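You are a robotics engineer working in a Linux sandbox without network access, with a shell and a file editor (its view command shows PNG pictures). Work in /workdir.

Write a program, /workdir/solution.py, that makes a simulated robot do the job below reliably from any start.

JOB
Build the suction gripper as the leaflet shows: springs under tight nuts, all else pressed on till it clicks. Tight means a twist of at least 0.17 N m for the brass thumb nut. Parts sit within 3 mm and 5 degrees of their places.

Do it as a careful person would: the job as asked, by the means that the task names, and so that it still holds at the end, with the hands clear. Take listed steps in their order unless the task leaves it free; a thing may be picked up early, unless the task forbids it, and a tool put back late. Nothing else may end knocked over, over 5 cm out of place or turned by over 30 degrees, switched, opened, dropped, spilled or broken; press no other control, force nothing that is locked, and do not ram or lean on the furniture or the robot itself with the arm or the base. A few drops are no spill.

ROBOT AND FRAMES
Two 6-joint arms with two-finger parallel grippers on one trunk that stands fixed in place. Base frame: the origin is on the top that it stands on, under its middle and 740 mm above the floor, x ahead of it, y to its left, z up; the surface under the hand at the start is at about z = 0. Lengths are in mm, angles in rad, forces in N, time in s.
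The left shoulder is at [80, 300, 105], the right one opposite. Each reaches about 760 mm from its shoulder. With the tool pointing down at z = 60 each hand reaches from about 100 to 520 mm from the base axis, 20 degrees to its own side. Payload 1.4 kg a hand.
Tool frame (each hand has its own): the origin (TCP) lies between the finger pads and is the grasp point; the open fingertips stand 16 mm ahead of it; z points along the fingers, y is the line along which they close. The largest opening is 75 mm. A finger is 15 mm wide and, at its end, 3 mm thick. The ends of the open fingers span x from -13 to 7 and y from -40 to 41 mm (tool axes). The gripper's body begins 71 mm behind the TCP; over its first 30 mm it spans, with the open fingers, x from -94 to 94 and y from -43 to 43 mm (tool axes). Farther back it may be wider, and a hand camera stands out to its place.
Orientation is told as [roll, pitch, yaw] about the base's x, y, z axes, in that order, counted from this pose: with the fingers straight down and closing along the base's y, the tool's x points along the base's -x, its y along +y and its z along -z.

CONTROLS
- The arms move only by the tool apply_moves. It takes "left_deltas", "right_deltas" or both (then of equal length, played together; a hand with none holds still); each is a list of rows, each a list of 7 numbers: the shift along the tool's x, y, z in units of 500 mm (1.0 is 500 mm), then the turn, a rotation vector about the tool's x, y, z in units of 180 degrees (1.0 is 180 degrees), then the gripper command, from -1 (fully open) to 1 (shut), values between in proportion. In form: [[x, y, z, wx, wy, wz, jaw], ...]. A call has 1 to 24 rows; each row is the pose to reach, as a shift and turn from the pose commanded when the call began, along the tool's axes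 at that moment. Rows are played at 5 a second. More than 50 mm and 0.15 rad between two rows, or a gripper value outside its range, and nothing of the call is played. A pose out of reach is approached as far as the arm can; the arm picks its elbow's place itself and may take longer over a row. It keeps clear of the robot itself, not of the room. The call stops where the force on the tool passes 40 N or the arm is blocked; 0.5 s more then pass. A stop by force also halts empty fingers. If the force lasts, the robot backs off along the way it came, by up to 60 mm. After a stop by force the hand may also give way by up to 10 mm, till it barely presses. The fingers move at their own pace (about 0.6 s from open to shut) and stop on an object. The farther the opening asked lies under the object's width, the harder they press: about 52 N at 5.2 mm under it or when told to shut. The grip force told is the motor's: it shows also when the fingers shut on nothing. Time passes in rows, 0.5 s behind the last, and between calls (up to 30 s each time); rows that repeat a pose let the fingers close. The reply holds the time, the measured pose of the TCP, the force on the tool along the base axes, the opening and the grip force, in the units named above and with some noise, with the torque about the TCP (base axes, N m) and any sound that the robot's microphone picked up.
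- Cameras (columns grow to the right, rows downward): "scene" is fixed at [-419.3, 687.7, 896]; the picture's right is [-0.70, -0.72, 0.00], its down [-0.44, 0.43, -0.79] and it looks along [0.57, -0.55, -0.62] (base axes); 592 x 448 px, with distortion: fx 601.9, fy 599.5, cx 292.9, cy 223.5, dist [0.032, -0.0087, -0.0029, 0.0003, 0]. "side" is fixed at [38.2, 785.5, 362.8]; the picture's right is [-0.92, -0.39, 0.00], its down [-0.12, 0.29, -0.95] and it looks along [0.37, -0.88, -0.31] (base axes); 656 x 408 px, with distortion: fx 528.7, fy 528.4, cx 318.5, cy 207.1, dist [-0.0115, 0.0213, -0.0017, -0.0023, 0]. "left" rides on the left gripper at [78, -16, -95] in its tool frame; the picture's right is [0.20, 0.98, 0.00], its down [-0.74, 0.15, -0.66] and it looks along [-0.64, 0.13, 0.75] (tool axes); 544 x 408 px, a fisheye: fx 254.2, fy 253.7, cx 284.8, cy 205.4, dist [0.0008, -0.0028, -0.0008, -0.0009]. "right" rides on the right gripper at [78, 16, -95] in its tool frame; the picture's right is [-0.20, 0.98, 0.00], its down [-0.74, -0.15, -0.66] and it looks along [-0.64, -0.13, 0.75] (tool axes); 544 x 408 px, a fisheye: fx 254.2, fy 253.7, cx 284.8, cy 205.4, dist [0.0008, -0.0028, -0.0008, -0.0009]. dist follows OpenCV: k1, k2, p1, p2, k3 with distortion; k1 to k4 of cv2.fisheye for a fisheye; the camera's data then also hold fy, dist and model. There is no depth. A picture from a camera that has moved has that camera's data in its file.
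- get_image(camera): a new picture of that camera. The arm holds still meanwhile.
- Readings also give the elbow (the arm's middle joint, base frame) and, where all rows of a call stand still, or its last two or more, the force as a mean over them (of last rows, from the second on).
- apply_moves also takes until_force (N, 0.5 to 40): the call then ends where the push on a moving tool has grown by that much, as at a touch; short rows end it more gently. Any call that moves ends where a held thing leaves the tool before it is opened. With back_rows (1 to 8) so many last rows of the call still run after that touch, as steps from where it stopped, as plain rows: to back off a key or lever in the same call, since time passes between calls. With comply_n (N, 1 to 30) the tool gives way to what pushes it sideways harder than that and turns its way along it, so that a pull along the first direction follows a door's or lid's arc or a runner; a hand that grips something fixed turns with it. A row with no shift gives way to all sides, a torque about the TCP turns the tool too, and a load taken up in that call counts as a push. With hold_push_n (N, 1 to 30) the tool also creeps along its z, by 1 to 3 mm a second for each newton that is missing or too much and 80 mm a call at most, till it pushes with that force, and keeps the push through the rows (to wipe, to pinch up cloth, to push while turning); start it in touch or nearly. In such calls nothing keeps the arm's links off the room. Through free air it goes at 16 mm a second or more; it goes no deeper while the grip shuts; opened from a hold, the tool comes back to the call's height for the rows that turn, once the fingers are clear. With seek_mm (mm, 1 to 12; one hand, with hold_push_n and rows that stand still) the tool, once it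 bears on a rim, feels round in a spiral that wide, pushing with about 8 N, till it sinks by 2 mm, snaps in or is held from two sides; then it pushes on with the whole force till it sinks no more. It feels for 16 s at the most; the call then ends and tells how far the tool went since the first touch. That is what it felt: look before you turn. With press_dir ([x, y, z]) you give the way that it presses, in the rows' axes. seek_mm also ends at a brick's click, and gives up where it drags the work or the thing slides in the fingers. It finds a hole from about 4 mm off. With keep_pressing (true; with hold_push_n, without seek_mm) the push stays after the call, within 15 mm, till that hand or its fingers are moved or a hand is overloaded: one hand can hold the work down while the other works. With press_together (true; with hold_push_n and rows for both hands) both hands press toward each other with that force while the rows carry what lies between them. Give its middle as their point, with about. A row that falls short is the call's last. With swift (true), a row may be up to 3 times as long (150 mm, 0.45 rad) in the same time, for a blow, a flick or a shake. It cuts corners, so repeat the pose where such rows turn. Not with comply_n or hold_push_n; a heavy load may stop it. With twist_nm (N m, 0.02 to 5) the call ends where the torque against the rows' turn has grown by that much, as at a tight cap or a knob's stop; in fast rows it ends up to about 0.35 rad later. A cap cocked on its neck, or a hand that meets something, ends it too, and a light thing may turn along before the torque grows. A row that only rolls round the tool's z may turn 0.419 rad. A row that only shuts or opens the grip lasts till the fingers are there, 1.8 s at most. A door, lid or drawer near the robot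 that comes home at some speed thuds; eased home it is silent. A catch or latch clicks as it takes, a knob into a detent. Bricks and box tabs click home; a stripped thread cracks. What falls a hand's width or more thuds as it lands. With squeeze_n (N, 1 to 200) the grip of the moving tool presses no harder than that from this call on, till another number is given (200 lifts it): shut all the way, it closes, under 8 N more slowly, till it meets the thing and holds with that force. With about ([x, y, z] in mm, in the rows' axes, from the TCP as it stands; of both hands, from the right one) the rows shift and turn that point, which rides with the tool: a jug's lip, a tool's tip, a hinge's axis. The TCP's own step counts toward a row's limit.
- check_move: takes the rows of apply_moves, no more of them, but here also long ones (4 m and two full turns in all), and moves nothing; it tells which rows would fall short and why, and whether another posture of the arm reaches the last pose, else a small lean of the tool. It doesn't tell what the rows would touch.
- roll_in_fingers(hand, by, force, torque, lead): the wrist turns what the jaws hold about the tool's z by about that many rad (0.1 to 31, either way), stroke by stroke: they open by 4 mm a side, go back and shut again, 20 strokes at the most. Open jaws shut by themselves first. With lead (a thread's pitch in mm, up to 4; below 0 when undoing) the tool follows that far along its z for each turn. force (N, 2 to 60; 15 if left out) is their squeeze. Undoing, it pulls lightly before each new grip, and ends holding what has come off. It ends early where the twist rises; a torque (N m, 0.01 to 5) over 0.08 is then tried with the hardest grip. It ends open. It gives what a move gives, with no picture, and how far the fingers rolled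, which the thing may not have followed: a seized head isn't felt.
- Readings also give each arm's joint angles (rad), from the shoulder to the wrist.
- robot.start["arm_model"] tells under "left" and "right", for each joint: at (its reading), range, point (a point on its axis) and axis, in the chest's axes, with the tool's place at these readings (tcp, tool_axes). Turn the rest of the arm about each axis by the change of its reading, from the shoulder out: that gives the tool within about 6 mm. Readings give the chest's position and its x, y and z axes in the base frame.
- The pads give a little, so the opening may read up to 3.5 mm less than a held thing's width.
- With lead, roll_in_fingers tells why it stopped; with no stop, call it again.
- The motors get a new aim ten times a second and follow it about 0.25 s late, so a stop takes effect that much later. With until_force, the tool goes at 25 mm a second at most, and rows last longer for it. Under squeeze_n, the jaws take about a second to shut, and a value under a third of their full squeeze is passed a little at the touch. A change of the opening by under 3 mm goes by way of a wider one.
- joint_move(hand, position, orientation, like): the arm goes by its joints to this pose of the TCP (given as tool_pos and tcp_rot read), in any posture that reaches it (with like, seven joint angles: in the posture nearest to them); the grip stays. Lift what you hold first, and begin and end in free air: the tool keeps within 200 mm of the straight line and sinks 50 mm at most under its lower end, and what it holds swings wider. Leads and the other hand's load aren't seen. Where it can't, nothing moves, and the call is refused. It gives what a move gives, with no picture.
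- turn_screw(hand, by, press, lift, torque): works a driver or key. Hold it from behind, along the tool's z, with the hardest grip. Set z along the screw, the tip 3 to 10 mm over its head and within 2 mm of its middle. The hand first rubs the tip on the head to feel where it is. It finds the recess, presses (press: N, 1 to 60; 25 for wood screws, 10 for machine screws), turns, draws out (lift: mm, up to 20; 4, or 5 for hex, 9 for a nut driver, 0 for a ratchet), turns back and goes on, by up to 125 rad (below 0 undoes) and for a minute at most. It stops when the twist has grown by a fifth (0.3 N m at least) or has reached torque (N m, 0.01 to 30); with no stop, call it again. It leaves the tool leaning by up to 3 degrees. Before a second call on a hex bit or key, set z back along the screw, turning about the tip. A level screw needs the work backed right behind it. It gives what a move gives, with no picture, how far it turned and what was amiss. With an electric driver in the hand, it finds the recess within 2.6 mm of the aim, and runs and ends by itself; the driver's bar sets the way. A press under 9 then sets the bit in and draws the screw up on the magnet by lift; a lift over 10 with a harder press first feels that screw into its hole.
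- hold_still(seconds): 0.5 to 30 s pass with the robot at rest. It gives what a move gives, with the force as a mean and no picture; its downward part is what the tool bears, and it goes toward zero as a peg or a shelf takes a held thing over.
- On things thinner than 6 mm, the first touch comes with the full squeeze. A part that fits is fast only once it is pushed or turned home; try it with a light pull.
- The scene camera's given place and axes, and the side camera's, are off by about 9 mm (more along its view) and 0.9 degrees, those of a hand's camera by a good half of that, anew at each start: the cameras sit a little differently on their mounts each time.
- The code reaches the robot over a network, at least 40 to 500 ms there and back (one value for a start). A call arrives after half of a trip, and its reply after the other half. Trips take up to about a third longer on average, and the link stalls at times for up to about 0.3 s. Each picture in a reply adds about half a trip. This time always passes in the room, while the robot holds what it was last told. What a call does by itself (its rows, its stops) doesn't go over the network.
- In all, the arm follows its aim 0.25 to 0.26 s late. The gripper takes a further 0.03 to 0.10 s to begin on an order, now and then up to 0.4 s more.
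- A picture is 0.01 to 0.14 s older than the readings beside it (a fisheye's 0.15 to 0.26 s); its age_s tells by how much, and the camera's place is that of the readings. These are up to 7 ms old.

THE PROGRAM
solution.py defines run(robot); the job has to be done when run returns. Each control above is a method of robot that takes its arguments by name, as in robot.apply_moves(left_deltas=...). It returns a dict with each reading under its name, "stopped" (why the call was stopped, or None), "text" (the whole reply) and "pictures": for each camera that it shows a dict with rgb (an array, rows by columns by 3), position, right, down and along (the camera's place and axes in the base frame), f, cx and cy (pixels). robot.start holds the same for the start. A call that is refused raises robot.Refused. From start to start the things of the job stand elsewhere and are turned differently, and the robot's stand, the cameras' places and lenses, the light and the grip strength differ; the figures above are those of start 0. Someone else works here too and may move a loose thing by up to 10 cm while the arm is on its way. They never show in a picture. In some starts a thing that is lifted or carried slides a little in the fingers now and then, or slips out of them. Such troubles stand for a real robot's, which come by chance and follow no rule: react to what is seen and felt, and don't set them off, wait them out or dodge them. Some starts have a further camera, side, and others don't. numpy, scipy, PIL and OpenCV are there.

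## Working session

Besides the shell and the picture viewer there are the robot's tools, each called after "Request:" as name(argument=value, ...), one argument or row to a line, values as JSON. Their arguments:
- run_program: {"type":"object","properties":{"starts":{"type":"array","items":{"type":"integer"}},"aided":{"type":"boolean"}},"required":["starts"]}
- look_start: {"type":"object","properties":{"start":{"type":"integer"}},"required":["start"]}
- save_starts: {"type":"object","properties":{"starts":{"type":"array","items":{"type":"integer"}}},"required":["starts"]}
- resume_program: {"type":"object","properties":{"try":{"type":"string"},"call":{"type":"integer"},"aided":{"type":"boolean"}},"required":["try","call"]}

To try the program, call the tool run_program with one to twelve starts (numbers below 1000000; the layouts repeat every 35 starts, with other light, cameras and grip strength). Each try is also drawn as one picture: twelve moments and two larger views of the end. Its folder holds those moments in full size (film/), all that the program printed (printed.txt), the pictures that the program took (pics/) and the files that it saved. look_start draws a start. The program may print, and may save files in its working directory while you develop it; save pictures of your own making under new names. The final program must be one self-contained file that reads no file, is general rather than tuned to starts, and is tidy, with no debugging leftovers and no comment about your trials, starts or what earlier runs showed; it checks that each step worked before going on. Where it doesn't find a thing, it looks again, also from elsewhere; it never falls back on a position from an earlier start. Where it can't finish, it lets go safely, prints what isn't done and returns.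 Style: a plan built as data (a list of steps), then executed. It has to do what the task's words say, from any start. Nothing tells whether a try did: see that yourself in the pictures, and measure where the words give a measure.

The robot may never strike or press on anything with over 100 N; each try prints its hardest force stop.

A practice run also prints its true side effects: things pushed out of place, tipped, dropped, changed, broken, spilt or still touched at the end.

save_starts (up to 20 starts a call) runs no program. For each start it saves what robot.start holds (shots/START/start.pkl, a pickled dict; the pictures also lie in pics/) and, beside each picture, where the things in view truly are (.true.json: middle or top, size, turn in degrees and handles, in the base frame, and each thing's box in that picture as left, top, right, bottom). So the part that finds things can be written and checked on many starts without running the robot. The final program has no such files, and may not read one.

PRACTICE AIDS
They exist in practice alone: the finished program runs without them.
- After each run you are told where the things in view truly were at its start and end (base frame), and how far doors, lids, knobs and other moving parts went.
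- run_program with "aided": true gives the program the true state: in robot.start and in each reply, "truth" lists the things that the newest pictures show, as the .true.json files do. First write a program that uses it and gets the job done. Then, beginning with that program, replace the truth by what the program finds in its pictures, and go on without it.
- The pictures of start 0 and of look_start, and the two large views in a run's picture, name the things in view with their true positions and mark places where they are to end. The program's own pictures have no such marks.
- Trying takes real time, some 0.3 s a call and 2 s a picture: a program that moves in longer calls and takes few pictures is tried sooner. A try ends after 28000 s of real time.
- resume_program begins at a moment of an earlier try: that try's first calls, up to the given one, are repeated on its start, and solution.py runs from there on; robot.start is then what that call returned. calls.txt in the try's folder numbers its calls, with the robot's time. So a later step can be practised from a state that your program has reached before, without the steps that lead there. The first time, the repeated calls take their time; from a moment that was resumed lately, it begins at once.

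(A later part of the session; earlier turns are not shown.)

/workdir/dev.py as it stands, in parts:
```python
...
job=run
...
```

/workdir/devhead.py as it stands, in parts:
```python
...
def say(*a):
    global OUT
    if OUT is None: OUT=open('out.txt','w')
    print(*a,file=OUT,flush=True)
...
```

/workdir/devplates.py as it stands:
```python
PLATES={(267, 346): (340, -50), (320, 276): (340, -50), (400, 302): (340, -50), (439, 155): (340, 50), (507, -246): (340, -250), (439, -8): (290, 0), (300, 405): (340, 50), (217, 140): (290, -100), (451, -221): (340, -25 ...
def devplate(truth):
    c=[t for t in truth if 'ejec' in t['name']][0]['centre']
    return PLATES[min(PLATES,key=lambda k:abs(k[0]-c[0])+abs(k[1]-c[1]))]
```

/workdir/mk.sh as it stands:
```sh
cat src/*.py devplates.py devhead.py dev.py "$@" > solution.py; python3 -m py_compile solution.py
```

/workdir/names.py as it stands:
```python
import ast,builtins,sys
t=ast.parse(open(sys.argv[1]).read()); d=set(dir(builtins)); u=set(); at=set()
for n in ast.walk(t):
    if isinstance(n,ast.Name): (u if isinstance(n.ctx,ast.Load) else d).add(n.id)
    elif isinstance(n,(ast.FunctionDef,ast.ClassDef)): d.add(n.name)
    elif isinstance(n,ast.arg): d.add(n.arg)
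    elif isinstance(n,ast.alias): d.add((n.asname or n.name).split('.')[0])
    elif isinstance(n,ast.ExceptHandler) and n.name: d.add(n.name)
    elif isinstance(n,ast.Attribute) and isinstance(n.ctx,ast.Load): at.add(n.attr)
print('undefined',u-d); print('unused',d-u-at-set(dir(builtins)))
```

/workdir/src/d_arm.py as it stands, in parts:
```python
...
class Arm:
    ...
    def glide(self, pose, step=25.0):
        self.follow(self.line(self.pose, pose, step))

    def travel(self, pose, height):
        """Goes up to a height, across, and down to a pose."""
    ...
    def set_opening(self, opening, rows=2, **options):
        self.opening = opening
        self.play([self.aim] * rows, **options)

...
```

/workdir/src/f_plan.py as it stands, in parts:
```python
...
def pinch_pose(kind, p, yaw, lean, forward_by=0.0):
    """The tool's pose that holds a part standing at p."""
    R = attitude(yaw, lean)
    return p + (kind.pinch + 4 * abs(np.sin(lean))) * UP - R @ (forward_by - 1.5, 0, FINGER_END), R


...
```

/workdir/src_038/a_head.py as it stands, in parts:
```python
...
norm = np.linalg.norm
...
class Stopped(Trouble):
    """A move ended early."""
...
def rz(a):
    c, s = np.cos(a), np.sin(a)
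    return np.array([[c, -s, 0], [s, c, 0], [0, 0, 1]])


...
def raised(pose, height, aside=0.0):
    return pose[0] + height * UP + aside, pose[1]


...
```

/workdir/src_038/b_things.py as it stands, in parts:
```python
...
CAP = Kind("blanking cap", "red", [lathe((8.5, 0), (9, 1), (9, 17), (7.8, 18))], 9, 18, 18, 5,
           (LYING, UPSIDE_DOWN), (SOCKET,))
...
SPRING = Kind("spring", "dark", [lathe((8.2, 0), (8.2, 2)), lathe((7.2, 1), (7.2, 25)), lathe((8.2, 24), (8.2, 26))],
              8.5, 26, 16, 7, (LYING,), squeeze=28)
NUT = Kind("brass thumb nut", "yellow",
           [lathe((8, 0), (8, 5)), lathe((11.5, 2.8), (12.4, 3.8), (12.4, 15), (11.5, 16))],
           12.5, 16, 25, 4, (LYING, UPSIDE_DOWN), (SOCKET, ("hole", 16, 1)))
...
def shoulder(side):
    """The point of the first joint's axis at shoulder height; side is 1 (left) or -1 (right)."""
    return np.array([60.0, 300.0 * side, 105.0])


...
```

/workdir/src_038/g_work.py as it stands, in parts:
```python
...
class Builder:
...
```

```bash
cd /workdir && cp sol_038.py solution.py; cat runs/041_start201/calls.txt | tail -14; cat m4.py; sed -n '1,200p' dev.py | cut -c1-240
```

```text
109 249.7 s apply_moves
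110 250.1 s get_image
111 252.1 s apply_moves
112 252.5 s get_image
113 253.1 s get_image
114 254.3 s apply_moves
115 255.9 s apply_moves
116 257.0 s joint_move
117 260.0 s apply_moves
118 261.5 s apply_moves
119 262.7 s joint_move
120 264.6 s apply_moves
121 270.4 s apply_moves
122 272.1 s apply_moves
WATCH=3600
RNG=np.random.default_rng(int(time.time()*1e6)%2**31); DROP=[None]
class Dropper:
    def __init__(s,r): s.r=r
    def __getattr__(s,n): return getattr(s.r,n)
    def apply_moves(s,**k):
        if DROP[0]:
            rows=k.get('left_deltas') or k.get('right_deltas'); i=min(DROP[0],len(rows)-4); DROP[0]=None
            for r in rows[i:i+2]: r[6]=max(-1,1-2*(B[0].arm.gap+12)/75)
            say('>> INJECT',i,len(rows)); rows[i+4:]=[]; r=s.r.apply_moves(**k); a=B[0].arm; a.read(r); a.regain()
            if a.gap>EMPTY_GAP: a.set_opening(0,4)
            raise Stopped('injected drop')
        return s.r.apply_moves(**k)
_put=Builder.put_on; SEEN=set()
def _pp(s,step):
    if step not in SEEN and RNG.random()<(.6 if step.kind is NUT else .5 if step.kind in (SILENCER,CAP) else .15): DROP[0]=int(RNG.integers(6,10))
    SEEN.add(step); _put(s,step)
Builder.put_on=_pp
def main(robot): job(Dropper(robot))
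VIEWS=[]; TRUTH=[None]; T0=time.time()
def _look(s):
    r=s.robot.get_image(camera=s.name); s.listen(r); v=View(r['pictures'][s.name],s.side,s.q,s.slack,s.gap); v.truth=TRUTH[0]=r.get('truth'); v.n=len(VIEWS)
    if 'heard' in r['text']: say('   IMG',r['text'][-60:])
    f=sys._getframe(1); tag=[]
    for _ in range(4):
        tag.append('%s'%f.f_code.co_name); f=f.f_back
    tag=[t for t in tag if t not in('look','w','<listcomp>')][0]; b=B[0]
    pic=dict(r['pictures'][s.name]); pic['rgb']=cv2.imencode('.png',pic['rgb'])[1]
    VIEWS.append(dict(pic=pic,side=s.side,q=s.q,slack=s.slack,gap=s.gap,truth=v.truth,tag=tag,move=len(MOVES),held=b.held and b.held.kind.name,grip=b.grip,parts=[(p.kind.name,p.pose,p.seat) for p in b.bench.parts]))
    return v
Arm.look=_look
_obs=Calibration.observe
def _o(s,v,f):
    b=s.tool(v.side,v.q,v.slack)[0]; r=_obs(s,v,f)
    if s is B[0].calibration:
        say('look',v.n,VIEWS[v.n]['tag'],len(r),s.tool(v.side,v.q,v.slack)[0]-b); VIEWS[v.n].update(camera=v.camera,mount=s.mount(v.side),plate=s.x[:3].copy())
    return r
Calibration.observe=_o
def true_of(p):
    """estimated world point -> true frame, by way of the plate"""
    return B[0].bench.from_plate(p)+np.r_[PL[0],0] if PL[0] is not None else p
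def nearest(kind,p):
    c=[t for t in TRUTH[0] or [] if t['name']==kind.name]
    if c:
        t=min(c,key=lambda t:norm(np.array(t['centre'])-true_of(p))); return 'true-est',np.array(t['centre'])-true_of(p),'tilt',t['tilt'],'yaw',t['yaw']
    return ()
def trace(cls,name,after=None,quiet=False):
    f=getattr(cls,name)
    def w(s,*a,**k):
        if not quiet: say('>>',name,*[x for x in a if isinstance(x,(Step,int,float,str,Trouble))],'%.0fs cpu %.0f'%(time.time()-T0,time.process_time()))
        r=f(s,*a,**k)
        if after: after(s,r,*a)
        return r
    setattr(cls,name,w)
def _map(s,r,*a):
    say('plate',s.calibration.x[:3],PL[0])
    for sg in(1,-1): o=s.calibration.own(sg); say(sg,o[:6]*57.3,o[6:9],o[20:23])
    TRUTH[0]=ROBOT[0].start.get('truth')
    for p in s.bench.parts: say('  map',p.kind.name,p.pose[0].round(),*nearest(p.kind,p.middle))
    say('COUNT',[len(s.bench.loose(k)) for k in KIT])
def _grip(s,r,*a):
    if s.held:
        p,R=chain(s.arm.pose,s.grip); say('grip',s.held.kind.name,s.grip[0],'tilt %.1f'%np.degrees(np.arccos(min(1,R[2,2]))),*nearest(s.held.kind,p+R[:,2]*s.held.kind.height/2))
def _found(s,r,k,*a):
    for p in s.bench.loose(k):
        if k in s.bench.upset and (not a or norm((p.middle-a[0])[:2])<60): say('found',k.name,p.middle.round(),'axis',p.pose[1][:,2],p.sure,*nearest(k,p.middle))
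def _carry(s,c,*a):
    if c: say('carry',c.arm.name,c.part.kind.name,c.part.pose[0],'cost %.1f lean %.2f'%(c.cost,np.arcsin(-c.grasp[1][2,0])),c.opening,c.goal[0],c.final)
B=[None]; PL=[None]; ROBOT=[None]
trace(Builder,'survey',_map); trace(Builder,'check_grip',_grip,True); trace(Planner,'choose',_carry,True)
trace(Builder,'push',lambda s,r,*a:say('push',a,'from',FROM[0],'off',s.off()),True)
trace(Builder,'is_seen',lambda s,r,p,*a:say('seen',p.kind.name,r,*nearest(p.kind,p.middle)),True)
trace(Builder,'make_fast',lambda s,r,st,p:say('DONE',st,dict(s.sounds)),True)
trace(Builder,'bears_twist',lambda s,r,*a:say('bears',r),True); trace(Builder,'search',_found,True); trace(Builder,'look_from')
for n in('fetch','pick','set_down','put_on','screw','press_home','recover'): trace(Builder,n)
FROM=[None]; _push=Builder.push
def _pu(s,*a):
    FROM[0]=s.off(); return _push(s,*a)
Builder.push=_pu
import builtins
def print(*a,**k):
    if not k: say('>> report',*a)
    builtins.print(*a,**k)
job=run
_init=Builder.__init__
def _i(s,robot):
    B[0]=s; ROBOT[0]=robot; _init(s,robot)
    if robot.start.get('truth'): PL[0]=np.array(devplate(robot.start['truth']))
Builder.__init__=_i
def run(robot):
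    watchdog(WATCH)
    try: main(robot)
    except BaseException: say(traceback.format_exc())
    finally: pickle.dump(VIEWS,open('views.pkl','wb')); pickle.dump(MOVES,open('moves.pkl','wb')); say('END %.0fs cpu %.0f'%(time.time()-T0,time.process_time()))
_glide=Arm.glide
def _gl(s,pose,*a):
    _glide(s,pose,*a)
    if sys._getframe(1).f_code.co_name=='settle': say('SETTLE %.1f'%norm(s.pose[0]-pose[0]),sys._getframe(2).f_code.co_name)
Arm.glide=_gl
```

```bash
cd /workdir && cat > m5.py <<'EOF'
WATCH=720
RNG=np.random.default_rng(int(time.time()*1e6)%2**31); FAR=[None]
_steps=leaflet_steps; KEEP=[None]
def leaflet_steps(bench):
    s=_steps(bench); k=FAR[0] or KEEP[0]
    if k is None: return s[:4]
    KEEP[0]=k
    first=[x for x in s if x.kind is k][0]
    return [x for x in s if x.kind is SPRING and k is NUT and x.seat[:2]==first.seat[:2]]+[first]
_put=Builder.put_on
def _pp(s,step):
    if step.kind is FAR[0]:
        FAR[0]=None; a=s.arm; h=a.side*0.6; p=shoulder(a.side)*(1,1,0)+rz(h)@(RNG.uniform(610,635),0,0)
        pose=pinch_pose(step.kind,p,h,0.85); s.travel(raised(pose,22)); say('>> INJECT',p)
        a.set_opening(60,4); a.set_opening(0,1) if 0 else None
        a.glide(raised(pose,70)); a.set_opening(0,4)
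        raise Stopped('injected drop')
    _put(s,step)
Builder.put_on=_pp
Builder.ATTEMPTS=8
def main(robot):
    c=[t for t in robot.start['truth'] if 'ejec' in t['name']][0]['centre']
    if min(norm(np.subtract(c[:2],k)) for k in((460,45),(133,170)))>5: FAR[0]=(CAP,CAP,SPRING,NUT)[RNG.integers(4)]
    job(robot)
EOF
sh mk.sh m5.py
```

```text
(no output)
```

Request:
run_program(
  starts=[199,201,198,200,202,204,209],
  aided=true,
)

```text
start 199: the program ran to its end; ended at 278 s after 141 calls; force stops 0; side effects: none; picture: runs/042_start199/film.png
truly, at the start (base frame, mm): spring middle [458.0, -132.0, 13.0], turned 19.0 degrees; spring middle [498.0, 125.0, 13.0], turned 33.0 degrees; spring middle [283.0, 261.0, 13.0], turned 25.0 degrees; spring middle [301.0, 50.0, 13.0], turned 79.0 degrees; vacuum ejector middle [460.0, 45.0, 16.0], turned -165.0 degrees; silencer middle [360.0, 36.0, 13.0], turned -167.0 degrees; box probe middle [373.0, -439.0, 26.0], turned -78.0 degrees; blanking cap middle [500.0, -47.0, 9.0], turned -14.0 degrees; blanking cap middle [497.0, -618.0, 9.0], turned 167.0 degrees; brass thumb nut middle [506.0, -102.0, 8.0], turned -73.0 degrees; suction cup middle [447.0, -412.0, 19.0], turned 38.0 degrees; brass thumb nut middle [185.0, -205.0, 8.0], turned -43.0 degrees; suction cup middle [291.0, -343.0, 19.0], turned 35.0 degrees; brass thumb nut middle [276.0, -19.0, 8.0], turned 22.0 degrees; suction cup middle [425.0, -283.0, 19.0], turned 19.0 degrees; brass thumb nut middle [171.0, 93.0, 8.0], turned 45.0 degrees
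truly, at the end (base frame, mm): spring middle [458.0, -132.0, 13.0], turned 19.0 degrees; spring middle [498.0, 125.0, 13.0], turned 33.0 degrees; spring middle [283.0, 261.0, 13.0], turned 25.0 degrees; spring middle [301.0, 50.0, 13.0], turned 79.0 degrees; vacuum ejector middle [340.0, -126.0, 66.0], turned -90.0 degrees; silencer middle [340.0, -126.0, 87.0], turned 177.0 degrees; box probe middle [373.0, -439.0, 26.0], turned -78.0 degrees; blanking cap middle [390.0, -150.0, 59.0], turned -32.0 degrees; blanking cap middle [290.0, -150.0, 59.0], turned -122.0 degrees; brass thumb nut middle [506.0, -102.0, 8.0], turned -73.0 degrees; suction cup middle [447.0, -412.0, 19.0], turned 38.0 degrees; brass thumb nut middle [185.0, -205.0, 8.0], turned -43.0 degrees; suction cup middle [291.0, -343.0, 19.0], turned 35.0 degrees; brass thumb nut middle [276.0, -19.0, 8.0], turned 22.0 degrees; suction cup middle [425.0, -283.0, 19.0], turned 19.0 degrees; brass thumb nut middle [171.0, 93.0, 8.0], turned 45.0 degrees
The gripper is built.

start 201: the program ran to its end; ended at 324 s after 139 calls; force stops 0; side effects: none; picture: runs/042_start201/film.png
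truly, at the start (base frame, mm): spring middle [546.0, -31.0, 13.0], turned -99.0 degrees; spring middle [314.0, 222.0, 13.0], turned -113.0 degrees; spring middle [284.0, 275.0, 13.0], turned 28.0 degrees; spring middle [392.0, 385.0, 13.0], turned -77.0 degrees; vacuum ejector middle [133.0, 170.0, 16.0], turned 103.0 degrees; silencer middle [488.0, 329.0, 13.0], turned -151.0 degrees; box probe middle [441.0, 216.0, 26.0], turned -176.0 degrees; blanking cap middle [212.0, -203.0, 9.0], turned 54.0 degrees; blanking cap middle [528.0, 72.0, 9.0], turned -68.0 degrees; brass thumb nut middle [373.0, 218.0, 8.0], turned 170.0 degrees; suction cup middle [547.0, -116.0, 19.0], turned 80.0 degrees; brass thumb nut middle [185.0, 328.0, 8.0], turned 139.0 degrees; suction cup middle [455.0, 80.0, 19.0], turned 122.0 degrees; brass thumb nut middle [226.0, 40.0, 8.0], turned -93.0 degrees; suction cup middle [165.0, -70.0, 19.0], turned 130.0 degrees; brass thumb nut middle [442.0, 465.0, 8.0], turned -23.0 degrees
truly, at the end (base frame, mm): spring middle [546.0, -31.0, 13.0], turned -99.0 degrees; spring middle [314.0, 222.0, 13.0], turned -113.0 degrees; spring middle [284.0, 275.0, 13.0], turned 28.0 degrees; spring middle [392.0, 385.0, 13.0], turned -77.0 degrees; vacuum ejector middle [340.0, 74.0, 66.0], turned 90.0 degrees; silencer middle [340.0, 74.0, 87.0], turned 167.0 degrees; box probe middle [441.0, 216.0, 26.0], turned -176.0 degrees; blanking cap middle [390.0, 50.0, 59.0], turned 90.0 degrees; blanking cap middle [290.0, 50.0, 59.0], turned -89.0 degrees; brass thumb nut middle [373.0, 218.0, 8.0], turned 170.0 degrees; suction cup middle [547.0, -116.0, 19.0], turned 80.0 degrees; brass thumb nut middle [185.0, 328.0, 8.0], turned 139.0 degrees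; suction cup middle [455.0, 80.0, 19.0], turned 122.0 degrees; brass thumb nut middle [226.0, 40.0, 8.0], turned -93.0 degrees; suction cup middle [165.0, -70.0, 19.0], turned 130.0 degrees; brass thumb nut middle [442.0, 465.0, 8.0], turned -23.0 degrees
The gripper is built.

start 198: the program ran to its end; ended at 307 s after 139 calls; force stops 0; side effects: none; picture: runs/042_start198/film.png
truly, at the start (base frame, mm): spring middle [151.0, -81.0, 13.0], turned -137.0 degrees; spring middle [384.0, 91.0, 13.0], turned 41.0 degrees; spring middle [479.0, -129.0, 13.0], turned 89.0 degrees; spring middle [555.0, 111.0, 13.0], turned 20.0 degrees; vacuum ejector middle [461.0, -252.0, 16.0], turned 90.0 degrees; silencer middle [456.0, -28.0, 13.0], turned 106.0 degrees; box probe middle [476.0, -609.0, 26.0], turned 102.0 degrees; blanking cap middle [419.0, -380.0, 9.0], turned 78.0 degrees; blanking cap middle [398.0, -314.0, 9.0], turned -83.0 degrees; brass thumb nut middle [463.0, 71.0, 8.0], turned 25.0 degrees; suction cup middle [478.0, -543.0, 19.0], turned -40.0 degrees; brass thumb nut middle [517.0, 23.0, 8.0], turned 9.0 degrees; suction cup middle [145.0, -488.0, 19.0], turned -8.0 degrees; brass thumb nut middle [413.0, -23.0, 8.0], turned 74.0 degrees; suction cup middle [290.0, -362.0, 19.0], turned -114.0 degrees; brass thumb nut middle [348.0, 209.0, 8.0], turned -157.0 degrees
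truly, at the end (base frame, mm): spring middle [384.0, -235.0, 63.0], turned 101.0 degrees; spring middle [384.0, 91.0, 13.0], turned 41.0 degrees; spring middle [479.0, -129.0, 13.0], turned 89.0 degrees; spring middle [555.0, 111.0, 13.0], turned 20.0 degrees; vacuum ejector middle [461.0, -252.0, 16.0], turned 90.0 degrees; silencer middle [456.0, -28.0, 13.0], turned 106.0 degrees; box probe middle [476.0, -609.0, 26.0], turned 102.0 degrees; blanking cap middle [419.0, -380.0, 9.0], turned 78.0 degrees; blanking cap middle [398.0, -314.0, 9.0], turned -83.0 degrees; brass thumb nut middle [463.0, 71.0, 8.0], turned 25.0 degrees; suction cup middle [478.0, -543.0, 19.0], turned -40.0 degrees; brass thumb nut middle [517.0, 23.0, 8.0], turned 9.0 degrees; suction cup middle [145.0, -488.0, 19.0], turned -8.0 degrees; brass thumb nut middle [413.0, -23.0, 8.0], turned 74.0 degrees; suction cup middle [290.0, -362.0, 19.0], turned -114.0 degrees; brass thumb nut middle [348.0, 209.0, 8.0], turned -157.0 degrees
Trying again, as injected drop.
The gripper is built.

start 200: the program ran to its end; ended at 742 s after 286 calls; force stops 0; side effects: none; picture: runs/042_start200/film.png
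truly, at the start (base frame, mm): spring middle [544.0, 88.0, 13.0], turned 6.0 degrees; spring middle [308.0, 219.0, 13.0], turned -56.0 degrees; spring middle [154.0, -82.0, 13.0], turned 40.0 degrees; spring middle [373.0, 213.0, 13.0], turned -49.0 degrees; vacuum ejector middle [203.0, -169.0, 16.0], turned -64.0 degrees; silencer middle [510.0, -85.0, 13.0], turned -2.0 degrees; box probe middle [438.0, -80.0, 26.0], turned 23.0 degrees; blanking cap middle [390.0, -358.0, 9.0], turned 102.0 degrees; blanking cap middle [380.0, -477.0, 9.0], turned 168.0 degrees; brass thumb nut middle [430.0, -253.0, 8.0], turned -35.0 degrees; suction cup middle [234.0, -513.0, 19.0], turned -55.0 degrees; brass thumb nut middle [299.0, 65.0, 8.0], turned -44.0 degrees; suction cup middle [465.0, -183.0, 19.0], turned 165.0 degrees; brass thumb nut middle [461.0, 55.0, 8.0], turned -15.0 degrees; suction cup middle [448.0, -479.0, 19.0], turned -97.0 degrees; brass thumb nut middle [515.0, 39.0, 8.0], turned 147.0 degrees
truly, at the end (base frame, mm): spring middle [544.0, 88.0, 13.0], turned 6.0 degrees; spring middle [308.0, 219.0, 13.0], turned -56.0 degrees; spring middle [384.0, -235.0, 63.0], turned -17.0 degrees; spring middle [373.0, 213.0, 13.0], turned -49.0 degrees; vacuum ejector middle [203.0, -169.0, 16.0], turned -64.0 degrees; silencer middle [510.0, -85.0, 13.0], turned -2.0 degrees; box probe middle [438.0, -80.0, 26.0], turned 23.0 degrees; blanking cap middle [390.0, -358.0, 9.0], turned 102.0 degrees; blanking cap middle [380.0, -477.0, 9.0], turned 168.0 degrees; brass thumb nut middle [385.0, -235.0, 84.0], turned 148.0 degrees; suction cup middle [234.0, -513.0, 19.0], turned -55.0 degrees; brass thumb nut middle [578.0, -655.0, 8.0], turned 177.0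 degrees; suction cup middle [465.0, -183.0, 19.0], turned 165.0 degrees; brass thumb nut middle [461.0, 55.0, 8.0], turned -15.0 degrees; suction cup middle [448.0, -479.0, 19.0], turned -97.0 degrees; brass thumb nut middle [515.0, 39.0, 8.0], turned 147.0 degrees
Trying again, as injected drop.
Trying again, as the right arm was stopped: stopped in row 6 (right hand): the held thing left the tool; the commanded pose is now the measured one.
The gripper is built.

start 202: the program ran to its end; ended at 376 s after 153 calls; force stops 0; side effects: none; picture: runs/042_start202/film.png
truly, at the start (base frame, mm): spring middle [569.0, -41.0, 13.0], turned 158.0 degrees; spring middle [461.0, -22.0, 13.0], turned -158.0 degrees; spring middle [539.0, -92.0, 13.0], turned -175.0 degrees; spring middle [142.0, -20.0, 13.0], turned 96.0 degrees; vacuum ejector middle [515.0, -28.0, 16.0], turned -19.0 degrees; silencer middle [450.0, -107.0, 13.0], turned -57.0 degrees; box probe middle [301.0, -382.0, 26.0], turned 108.0 degrees; blanking cap middle [503.0, -356.0, 9.0], turned -172.0 degrees; blanking cap middle [424.0, -579.0, 9.0], turned -30.0 degrees; brass thumb nut middle [193.0, -175.0, 8.0], turned -124.0 degrees; suction cup middle [449.0, -408.0, 19.0], turned -19.0 degrees; brass thumb nut middle [469.0, -264.0, 8.0], turned -4.0 degrees; suction cup middle [235.0, -435.0, 19.0], turned -11.0 degrees; brass thumb nut middle [221.0, -316.0, 8.0], turned 101.0 degrees; suction cup middle [513.0, -512.0, 19.0], turned -153.0 degrees; brass thumb nut middle [315.0, 0.0, 8.0], turned 120.0 degrees
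truly, at the end (base frame, mm): spring middle [569.0, -41.0, 13.0], turned 158.0 degrees; spring middle [461.0, -22.0, 13.0], turned -158.0 degrees; spring middle [539.0, -92.0, 13.0], turned -175.0 degrees; spring middle [142.0, -20.0, 13.0], turned 96.0 degrees; vacuum ejector middle [515.0, -28.0, 16.0], turned -19.0 degrees; silencer middle [450.0, -107.0, 13.0], turned -57.0 degrees; box probe middle [301.0, -382.0, 26.0], turned 108.0 degrees; blanking cap middle [290.0, -250.0, 59.0], turned -62.0 degrees; blanking cap middle [489.0, -641.0, 9.0], turned -28.0 degrees; brass thumb nut middle [193.0, -175.0, 8.0], turned -124.0 degrees; suction cup middle [449.0, -408.0, 19.0], turned -19.0 degrees; brass thumb nut middle [469.0, -264.0, 8.0], turned -4.0 degrees; suction cup middle [235.0, -435.0, 19.0], turned -11.0 degrees; brass thumb nut middle [221.0, -316.0, 8.0], turned 101.0 degrees; suction cup middle [513.0, -512.0, 19.0], turned -153.0 degrees; brass thumb nut middle [315.0, 0.0, 8.0], turned 120.0 degrees
Trying again, as injected drop.
The gripper is built.

start 204: the program ran to its end; ended at 348 s after 144 calls; force stops 0; side effects: none; picture: runs/042_start204/film.png
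truly, at the start (base frame, mm): spring middle [290.0, 173.0, 13.0], turned 53.0 degrees; spring middle [351.0, 42.0, 13.0], turned -104.0 degrees; spring middle [130.0, -53.0, 13.0], turned -177.0 degrees; spring middle [462.0, 190.0, 13.0], turned -24.0 degrees; vacuum ejector middle [457.0, -114.0, 16.0], turned 84.0 degrees; silencer middle [221.0, -166.0, 13.0], turned 173.0 degrees; box probe middle [358.0, -14.0, 26.0], turned 131.0 degrees; blanking cap middle [392.0, -402.0, 9.0], turned 119.0 degrees; blanking cap middle [248.0, -497.0, 9.0], turned -56.0 degrees; brass thumb nut middle [460.0, -29.0, 8.0], turned -101.0 degrees; suction cup middle [504.0, -187.0, 19.0], turned -83.0 degrees; brass thumb nut middle [244.0, 21.0, 8.0], turned 40.0 degrees; suction cup middle [278.0, -292.0, 19.0], turned 171.0 degrees; brass thumb nut middle [456.0, 91.0, 8.0], turned -86.0 degrees; suction cup middle [435.0, -319.0, 19.0], turned 76.0 degrees; brass thumb nut middle [221.0, 100.0, 8.0], turned 112.0 degrees
truly, at the end (base frame, mm): spring middle [290.0, 173.0, 13.0], turned 53.0 degrees; spring middle [351.0, 42.0, 13.0], turned -104.0 degrees; spring middle [130.0, -53.0, 13.0], turned -177.0 degrees; spring middle [462.0, 190.0, 13.0], turned -24.0 degrees; vacuum ejector middle [457.0, -114.0, 16.0], turned 84.0 degrees; silencer middle [221.0, -166.0, 13.0], turned 173.0 degrees; box probe middle [358.0, -14.0, 26.0], turned 131.0 degrees; blanking cap middle [290.0, -150.0, 59.0], turned 169.0 degrees; blanking cap middle [249.0, -477.0, 9.0], turned 177.0 degrees; brass thumb nut middle [460.0, -29.0, 8.0], turned -101.0 degrees; suction cup middle [504.0, -187.0, 19.0], turned -83.0 degrees; brass thumb nut middle [244.0, 21.0, 8.0], turned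 40.0 degrees; suction cup middle [278.0, -292.0, 19.0], turned 171.0 degrees; brass thumb nut middle [456.0, 91.0, 8.0], turned -86.0 degrees; suction cup middle [435.0, -319.0, 19.0], turned 76.0 degrees; brass thumb nut middle [221.0, 100.0, 8.0], turned 112.0 degrees
Trying again, as injected drop.
The gripper is built.

start 209: the program ran to its end; ended at 286 s after 140 calls; force stops 0; side effects: none; picture: runs/042_start209/film.png
truly, at the start (base frame, mm): spring middle [460.0, -97.0, 13.0], turned 144.0 degrees; spring middle [560.0, 80.0, 13.0], turned 178.0 degrees; spring middle [303.0, 30.0, 13.0], turned -169.0 degrees; spring middle [522.0, 128.0, 13.0], turned -106.0 degrees; vacuum ejector middle [467.0, -12.0, 16.0], turned 36.0 degrees; silencer middle [357.0, 30.0, 13.0], turned -73.0 degrees; box probe middle [239.0, -229.0, 26.0], turned 149.0 degrees; blanking cap middle [342.0, -341.0, 9.0], turned 116.0 degrees; blanking cap middle [244.0, -463.0, 9.0], turned 54.0 degrees; brass thumb nut middle [367.0, 125.0, 8.0], turned 52.0 degrees; suction cup middle [392.0, -488.0, 19.0], turned 4.0 degrees; brass thumb nut middle [291.0, 131.0, 8.0], turned 145.0 degrees; suction cup middle [482.0, -214.0, 19.0], turned -153.0 degrees; brass thumb nut middle [186.0, -74.0, 8.0], turned 88.0 degrees; suction cup middle [425.0, -416.0, 19.0], turned 90.0 degrees; brass thumb nut middle [317.0, 204.0, 8.0], turned 91.0 degrees
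truly, at the end (base frame, mm): spring middle [460.0, -97.0, 13.0], turned 144.0 degrees; spring middle [560.0, 80.0, 13.0], turned 178.0 degrees; spring middle [303.0, 30.0, 13.0], turned -169.0 degrees; spring middle [522.0, 128.0, 13.0], turned -106.0 degrees; vacuum ejector middle [467.0, -12.0, 16.0], turned 36.0 degrees; silencer middle [357.0, 30.0, 13.0], turned -73.0 degrees; box probe middle [239.0, -229.0, 26.0], turned 149.0 degrees; blanking cap middle [290.0, -150.0, 59.0], turned 158.0 degrees; blanking cap middle [204.0, -479.0, 9.0], turned -78.0 degrees; brass thumb nut middle [367.0, 125.0, 8.0], turned 52.0 degrees; suction cup middle [392.0, -488.0, 19.0], turned 4.0 degrees; brass thumb nut middle [291.0, 131.0, 8.0], turned 145.0 degrees; suction cup middle [482.0, -214.0, 19.0], turned -153.0 degrees; brass thumb nut middle [186.0, -74.0, 8.0], turned 88.0 degrees; suction cup middle [425.0, -416.0, 19.0], turned 90.0 degrees; brass thumb nut middle [317.0, 204.0, 8.0], turned 91.0 degrees
Trying again, as injected drop.
The gripper is built.
```

```bash
cd /workdir && cp sol_038.py solution.py; for d in runs/042_*; do echo == $d; grep -E "report|INJECT|^carry|^found|^END|Trace" $d/out.txt | cut -c1-190 | head -24; done
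```

```text
== runs/042_start198
carry right spring [150.02 -81.91   0.  ] cost 0.0 lean 0.10 36 [ 384.52 -236.43   50.  ] True
>> INJECT [ 565.72 -645.98    0.  ]
>> report Trying again, as injected drop.
found spring [383.  91.  13.] axis [0. 0. 1.] True true-est [ 0.64 -0.87 -0.  ] tilt 0 yaw 41.0
found spring [553. 112.  13.] axis [0. 0. 1.] True true-est [ 1.32 -2.74  0.  ] tilt 0 yaw 20.0
found spring [ 478. -131.   13.] axis [0. 0. 1.] True true-est [ 0.8   0.32 -0.  ] tilt 0 yaw 89.0
found spring [ 551. -626.    8.] axis [-0.67  0.74  0.  ] True true-est [-4.18  1.15 -0.2 ] tilt 90 yaw 43.0
carry right spring [ 559.43 -635.38    8.2 ] cost 7.9 lean 0.70 43 [ 354.33 -482.37    1.56] False
found spring [383.  91.  13.] axis [0. 0. 1.] True true-est [ 0.64 -0.87 -0.  ] tilt 0 yaw 41.0
found spring [553. 112.  13.] axis [0. 0. 1.] True true-est [ 1.32 -2.74  0.  ] tilt 0 yaw 20.0
found spring [ 478. -131.   13.] axis [0. 0. 1.] True true-est [ 0.8   0.32 -0.  ] tilt 0 yaw 89.0
found spring [ 353. -482.   13.] axis [0. 0. 1.] True true-est [-1.26 -2.05  0.  ] tilt 0 yaw 55.0
carry right spring [ 353.04 -482.19   -0.  ] cost 0.0 lean 0.10 36 [ 384.21 -236.29   50.  ] True
>> report The gripper is built.
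END 322s cpu 27
== runs/042_start199
carry right blanking cap [499.67 -47.89  -0.  ] cost 1.0 lean 0.20 38 [ 388.88 -150.69   50.  ] True
carry right blanking cap [ 494.44 -617.1    -0.  ] cost 1.9 lean 0.40 38 [ 288.59 -150.02   50.  ] True
carry right vacuum ejector [460.57  45.29   0.  ] cost 1.6 lean 0.40 44 [ 338.45 -126.15   50.  ] True
carry right silencer [360.32  35.31   0.  ] cost 0.1 lean 0.10 38 [ 338.4  -126.09   74.  ] True
>> report The gripper is built.
END 333s cpu 22
== runs/042_start200
carry right spring [155.7  -83.11   0.  ] cost 0.0 lean 0.10 36 [ 383.97 -236.59   50.  ] True
carry right brass thumb nut [301.36  65.05   0.  ] cost 0.1 lean 0.10 45 [ 384.12 -236.25   76.  ] True
>> INJECT [ 577.18 -653.82    0.  ]
>> report Trying again, as injected drop.
found brass thumb nut [462.  52.   8.] axis [0. 0. 1.] True true-est [-0.15  0.81 -0.  ] tilt 0 yaw -15.0
found brass thumb nut [517.  36.   8.] axis [0. 0. 1.] True true-est [-0.82  1.26 -0.  ] tilt 0 yaw 147.0
found brass thumb nut [ 431. -255.    8.] axis [0. 0. 1.] True true-est [-1.63 -0.02  0.  ] tilt 0 yaw -35.0
found brass thumb nut [ 579. -662.    8.] axis [0. 0. 1.] True true-est [-4.63  4.61 -0.  ] tilt 0 yaw 177.0
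carry right brass thumb nut [ 430.63 -254.53   -0.  ] cost 0.6 lean -0.00 45 [ 384.12 -236.25   76.  ] True
>> report Trying again, as the right arm was stopped: stopped in row 6 (right hand): the held thing left the tool; the commanded pose is now the measured one.
found brass thumb nut [462.  52.   8.] axis [0. 0. 1.] True true-est [-0.07  0.94 -0.  ] tilt 0 yaw -15.0
found brass thumb nut [517.  36.   8.] axis [0. 0. 1.] True true-est [-0.73  1.41 -0.  ] tilt 0 yaw 147.0
found brass thumb nut [ 579. -662.    8.] axis [0. 0. 1.] True true-est [-4.25  4.8  -0.  ] tilt 0 yaw 177.0
found brass thumb nut [ 408. -291.    8.] axis [ 0. -0. -1.] True true-est [0.26 0.44 0.  ] tilt 180 yaw -36.0
carry right brass thumb nut [ 407.73 -290.74   16.  ] cost 14.4 lean 0.70 43 [152.37  72.29  15.02] False
found brass thumb nut [462.  52.   8.] axis [0. 0. 1.] True true-est [-1.76  2.33 -0.  ] tilt 0 yaw -15.0
found brass thumb nut [517.  36.   8.] axis [0. 0. 1.] True true-est [-2.33  3.11 -0.  ] tilt 0 yaw 147.0
found brass thumb nut [ 579. -662.    8.] axis [0. 0. 1.] True true-est [-1.95  6.85 -0.  ] tilt 0 yaw 177.0
found brass thumb nut [147.  72.  12.] axis [-0.94  0.34  0.  ] True true-est [1.04 1.42 0.6 ] tilt 90 yaw -110.0
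carry right brass thumb nut [154.86  69.74  12.4 ] cost 2.7 lean -0.68 43 [160.77  58.69   1.52] False
found brass thumb nut [462.  52.   8.] axis [0. 0. 1.] True true-est [-1.89  2.43 -0.  ] tilt 0 yaw -15.0
found brass thumb nut [517.  36.   8.] axis [0. 0. 1.] True true-est [-2.46  3.23 -0.  ] tilt 0 yaw 147.0
found brass thumb nut [ 579. -662.    8.] axis [0. 0. 1.] True true-est [-1.83  7.   -0.  ] tilt 0 yaw 177.0
found brass thumb nut [161.  54.   8.] axis [0. 0. 1.] True true-est [ 0.47  0.02 -0.  ] tilt 0 yaw -135.0
== runs/042_start201
carry right blanking cap [ 207.86 -199.48   -0.  ] cost 0.6 lean 0.20 38 [389.65  51.06  50.  ] True
carry left blanking cap [527.43  72.85  -0.  ] cost 1.2 lean 0.30 38 [289.69  52.54  50.  ] True
carry right vacuum ejector [133.45 173.42   0.  ] cost 3.1 lean 0.60 44 [339.82  76.05  50.  ] True
carry left silencer [492.18 329.36  -0.  ] cost 0.1 lean 0.10 38 [339.61  76.22  74.  ] True
>> report The gripper is built.
END 348s cpu 20
== runs/042_start202
carry right blanking cap [ 502.52 -357.51   -0.  ] cost 0.3 lean 0.10 38 [ 290.   -249.88   50.  ] True
>> INJECT [ 575.11 -652.4     0.  ]
>> report Trying again, as injected drop.
found blanking cap [ 486. -645.    9.] axis [0. 0. 1.] True true-est [-0.44  1.96  0.  ] tilt 0 yaw -28.0
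found blanking cap [ 556. -641.    9.] axis [-0.76  0.65  0.  ] True true-est [-1.18 -0.08  0.  ] tilt 90 yaw -128.0
carry right blanking cap [ 562.79 -647.02    9.  ] cost 2.9 lean 0.76 36 [218.87  60.33   1.11] False
found blanking cap [ 490. -648.    9.] axis [0. 0. 1.] True true-est [-3.29  6.67 -0.  ] tilt 0 yaw -28.0
found blanking cap [210.  59.   9.] axis [0. 0. 1.] True true-est [1.69 1.56 0.  ] tilt 0 yaw -6.0
carry right blanking cap [209.78  58.7   -0.  ] cost 0.1 lean 0.10 38 [ 289.88 -249.15   50.  ] True
>> report The gripper is built.
END 371s cpu 23
== runs/042_start204
carry right blanking cap [ 247.69 -498.09   -0.  ] cost 0.1 lean 0.10 38 [ 288.16 -151.01   50.  ] True
>> INJECT [ 577.88 -654.3     0.  ]
>> report Trying again, as injected drop.
found blanking cap [ 391. -403.    9.] axis [0. 0. 1.] True true-est [-1.62 -0.58 -0.  ] tilt 0 yaw 119.0
found blanking cap [ 565. -661.    9.] axis [-1.  -0.1  0. ] True true-est [-0.92  1.42  0.  ] tilt 90 yaw -84.0
carry right blanking cap [ 573.91 -660.23    9.  ] cost 3.7 lean 0.76 36 [ 249.45 -481.04    1.11] False
found blanking cap [ 393. -403.    9.] axis [0. 0. 1.] True true-est [-3.28 -0.46 -0.  ] tilt 0 yaw 119.0
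found blanking cap [ 249. -479.    9.] axis [0. 0. 1.] True true-est [-2.75  1.61 -0.  ] tilt 0 yaw 177.0
carry right blanking cap [ 392.98 -402.8     0.  ] cost 0.1 lean 0.10 38 [ 288.35 -150.98   50.  ] True
>> report The gripper is built.
END 367s cpu 26
== runs/042_start209
carry right blanking cap [ 241.72 -461.11   -0.  ] cost 0.1 lean 0.10 38 [ 289.23 -149.59   50.  ] True
>> INJECT [ 567.9  -647.48    0.  ]
>> report Trying again, as injected drop.
found blanking cap [ 342. -340.    9.] axis [0. 0. 1.] True true-est [-1.66 -1.23  0.  ] tilt 0 yaw 116.0
found blanking cap [ 547. -648.    9.] axis [-0.99  0.12  0.  ] True true-est [-1.56 -3.69  0.  ] tilt 88 yaw 82.0
carry right blanking cap [ 555.51 -649.1     9.  ] cost 3.3 lean 0.70 36 [ 204.01 -481.39    1.61] False
found blanking cap [ 343. -341.    9.] axis [0. 0. 1.] True true-est [-2.29  0.05  0.  ] tilt 0 yaw 116.0
found blanking cap [ 204. -478.    9.] axis [0. 0. 1.] True true-est [-2.71  0.05  0.  ] tilt 0 yaw -78.0
carry right blanking cap [ 342.67 -340.88   -0.  ] cost 0.1 lean 0.10 38 [ 289.23 -149.59   50.  ] True
>> report The gripper is built.
END 307s cpu 22
```

```bash
cd /workdir && cat src/*.py > solution.py && timeout 60 python3 names.py solution.py; cp solution.py sol_043.py; awk 'length>121' solution.py; grep -n "truth\|open(\|pickle" solution.py; diff sol_038.py solution.py
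```

```text
undefined set()
unused {'__init__', '_', '__str__'}
798,804c798
<             moves = [chain(back, forward(aim, self.side)) for aim in batch]
<             jaw = 1 - 2 * self.opening / FULL_GAP
<             rows = [[*(p / 500).tolist(), *(turn_of(R) / np.pi).tolist(), jaw] for p, R in moves]
<             try:
<                 reply = self.robot.apply_moves(**{self.name + "_deltas": rows}, **options)
<             except self.robot.Refused as refusal:
<                 raise Trouble(f"a move of the {self.name} arm was refused: {refusal}") from refusal
---
>             reply = self.send([chain(back, forward(aim, self.side)) for aim in batch], **options)
807,808c801,803
<             if self.reply["stopped"] or "out of reach" in self.reply["text"]:
<                 why = self.reply["stopped"] or "a pose was out of reach"
---
>             if reply["stopped"] or "out of reach" in reply["text"]:
>                 if "would meet" in reply["text"]:
>                     self.back_away()
810c805,821
<                 raise Stopped(f"the {self.name} arm was stopped: {why}")
---
>                 raise Stopped(f"the {self.name} arm was stopped: {reply['stopped'] or 'a pose was out of reach'}")
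> 
>     def send(self, moves, **options):
>         """Plays poses that are counted from the present aim, and returns the reply."""
>         jaw = 1 - 2 * self.opening / FULL_GAP
>         rows = [[*(p / 500).tolist(), *(turn_of(R) / np.pi).tolist(), jaw] for p, R in moves]
>         try:
>             return self.robot.apply_moves(**{self.name + "_deltas": rows}, **options)
>         except self.robot.Refused as refusal:
>             raise Trouble(f"a move of the {self.name} arm was refused: {refusal}") from refusal
> 
>     def back_away(self):
>         """Takes the hand up and away from the mast or the arm's base that it has come too close to."""
>         p, R = forward(self.q, self.side)
>         post = min((0 * UP, shoulder(1), shoulder(-1)), key=lambda post: norm((p - post)[:2]))
>         away = R.T @ rz(bearing(p - post))
>         self.read(self.send([(away @ shift, UPRIGHT) for shift in ((8, 0, 12), (14, 0, 35), (25, 0, 45))]))
1222a1234
>     STRETCHED_LEANS = (0.55, LEAN_AHEAD, 0.76, 0.81, 0.86)
1249c1261
<                 + max(10 - self.bench.leaflet_gaps(points).min(), 0) / 5 + max(80 - other_arm, 0) / 5
---
>                 + max(10 - self.bench.leaflet_gaps(points).min(), 0) / 5 + max(105 - other_arm, 0) / 2
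1320c1332,1334
<         """Ways to take hold of a fallen part: cost, tool pose, opening."""
---
>         """Ways to take hold of a fallen part, at full stretch if it has rolled far: cost, tool pose, opening."""
>         far = distance(arm.side, part.middle) > 600
>         leans, rise = (self.STRETCHED_LEANS, 0) if far else (self.TIPPING_LEANS, 25)
1322c1336
<         for quarter, skew, lean in product(range(4), (0, 0.4, -0.4), self.TIPPING_LEANS):
---
>         for quarter, skew, lean in product(range(4), (0, 0.4, -0.4), leans):
1326c1340
<                 cost = penalty + 12 * abs(skew) * part.turnable + self.cost(arm, grasp, opening, posts, 25)
---
>                 cost = penalty + 12 * abs(skew) * part.turnable + self.cost(arm, grasp, opening, posts, rise)
```

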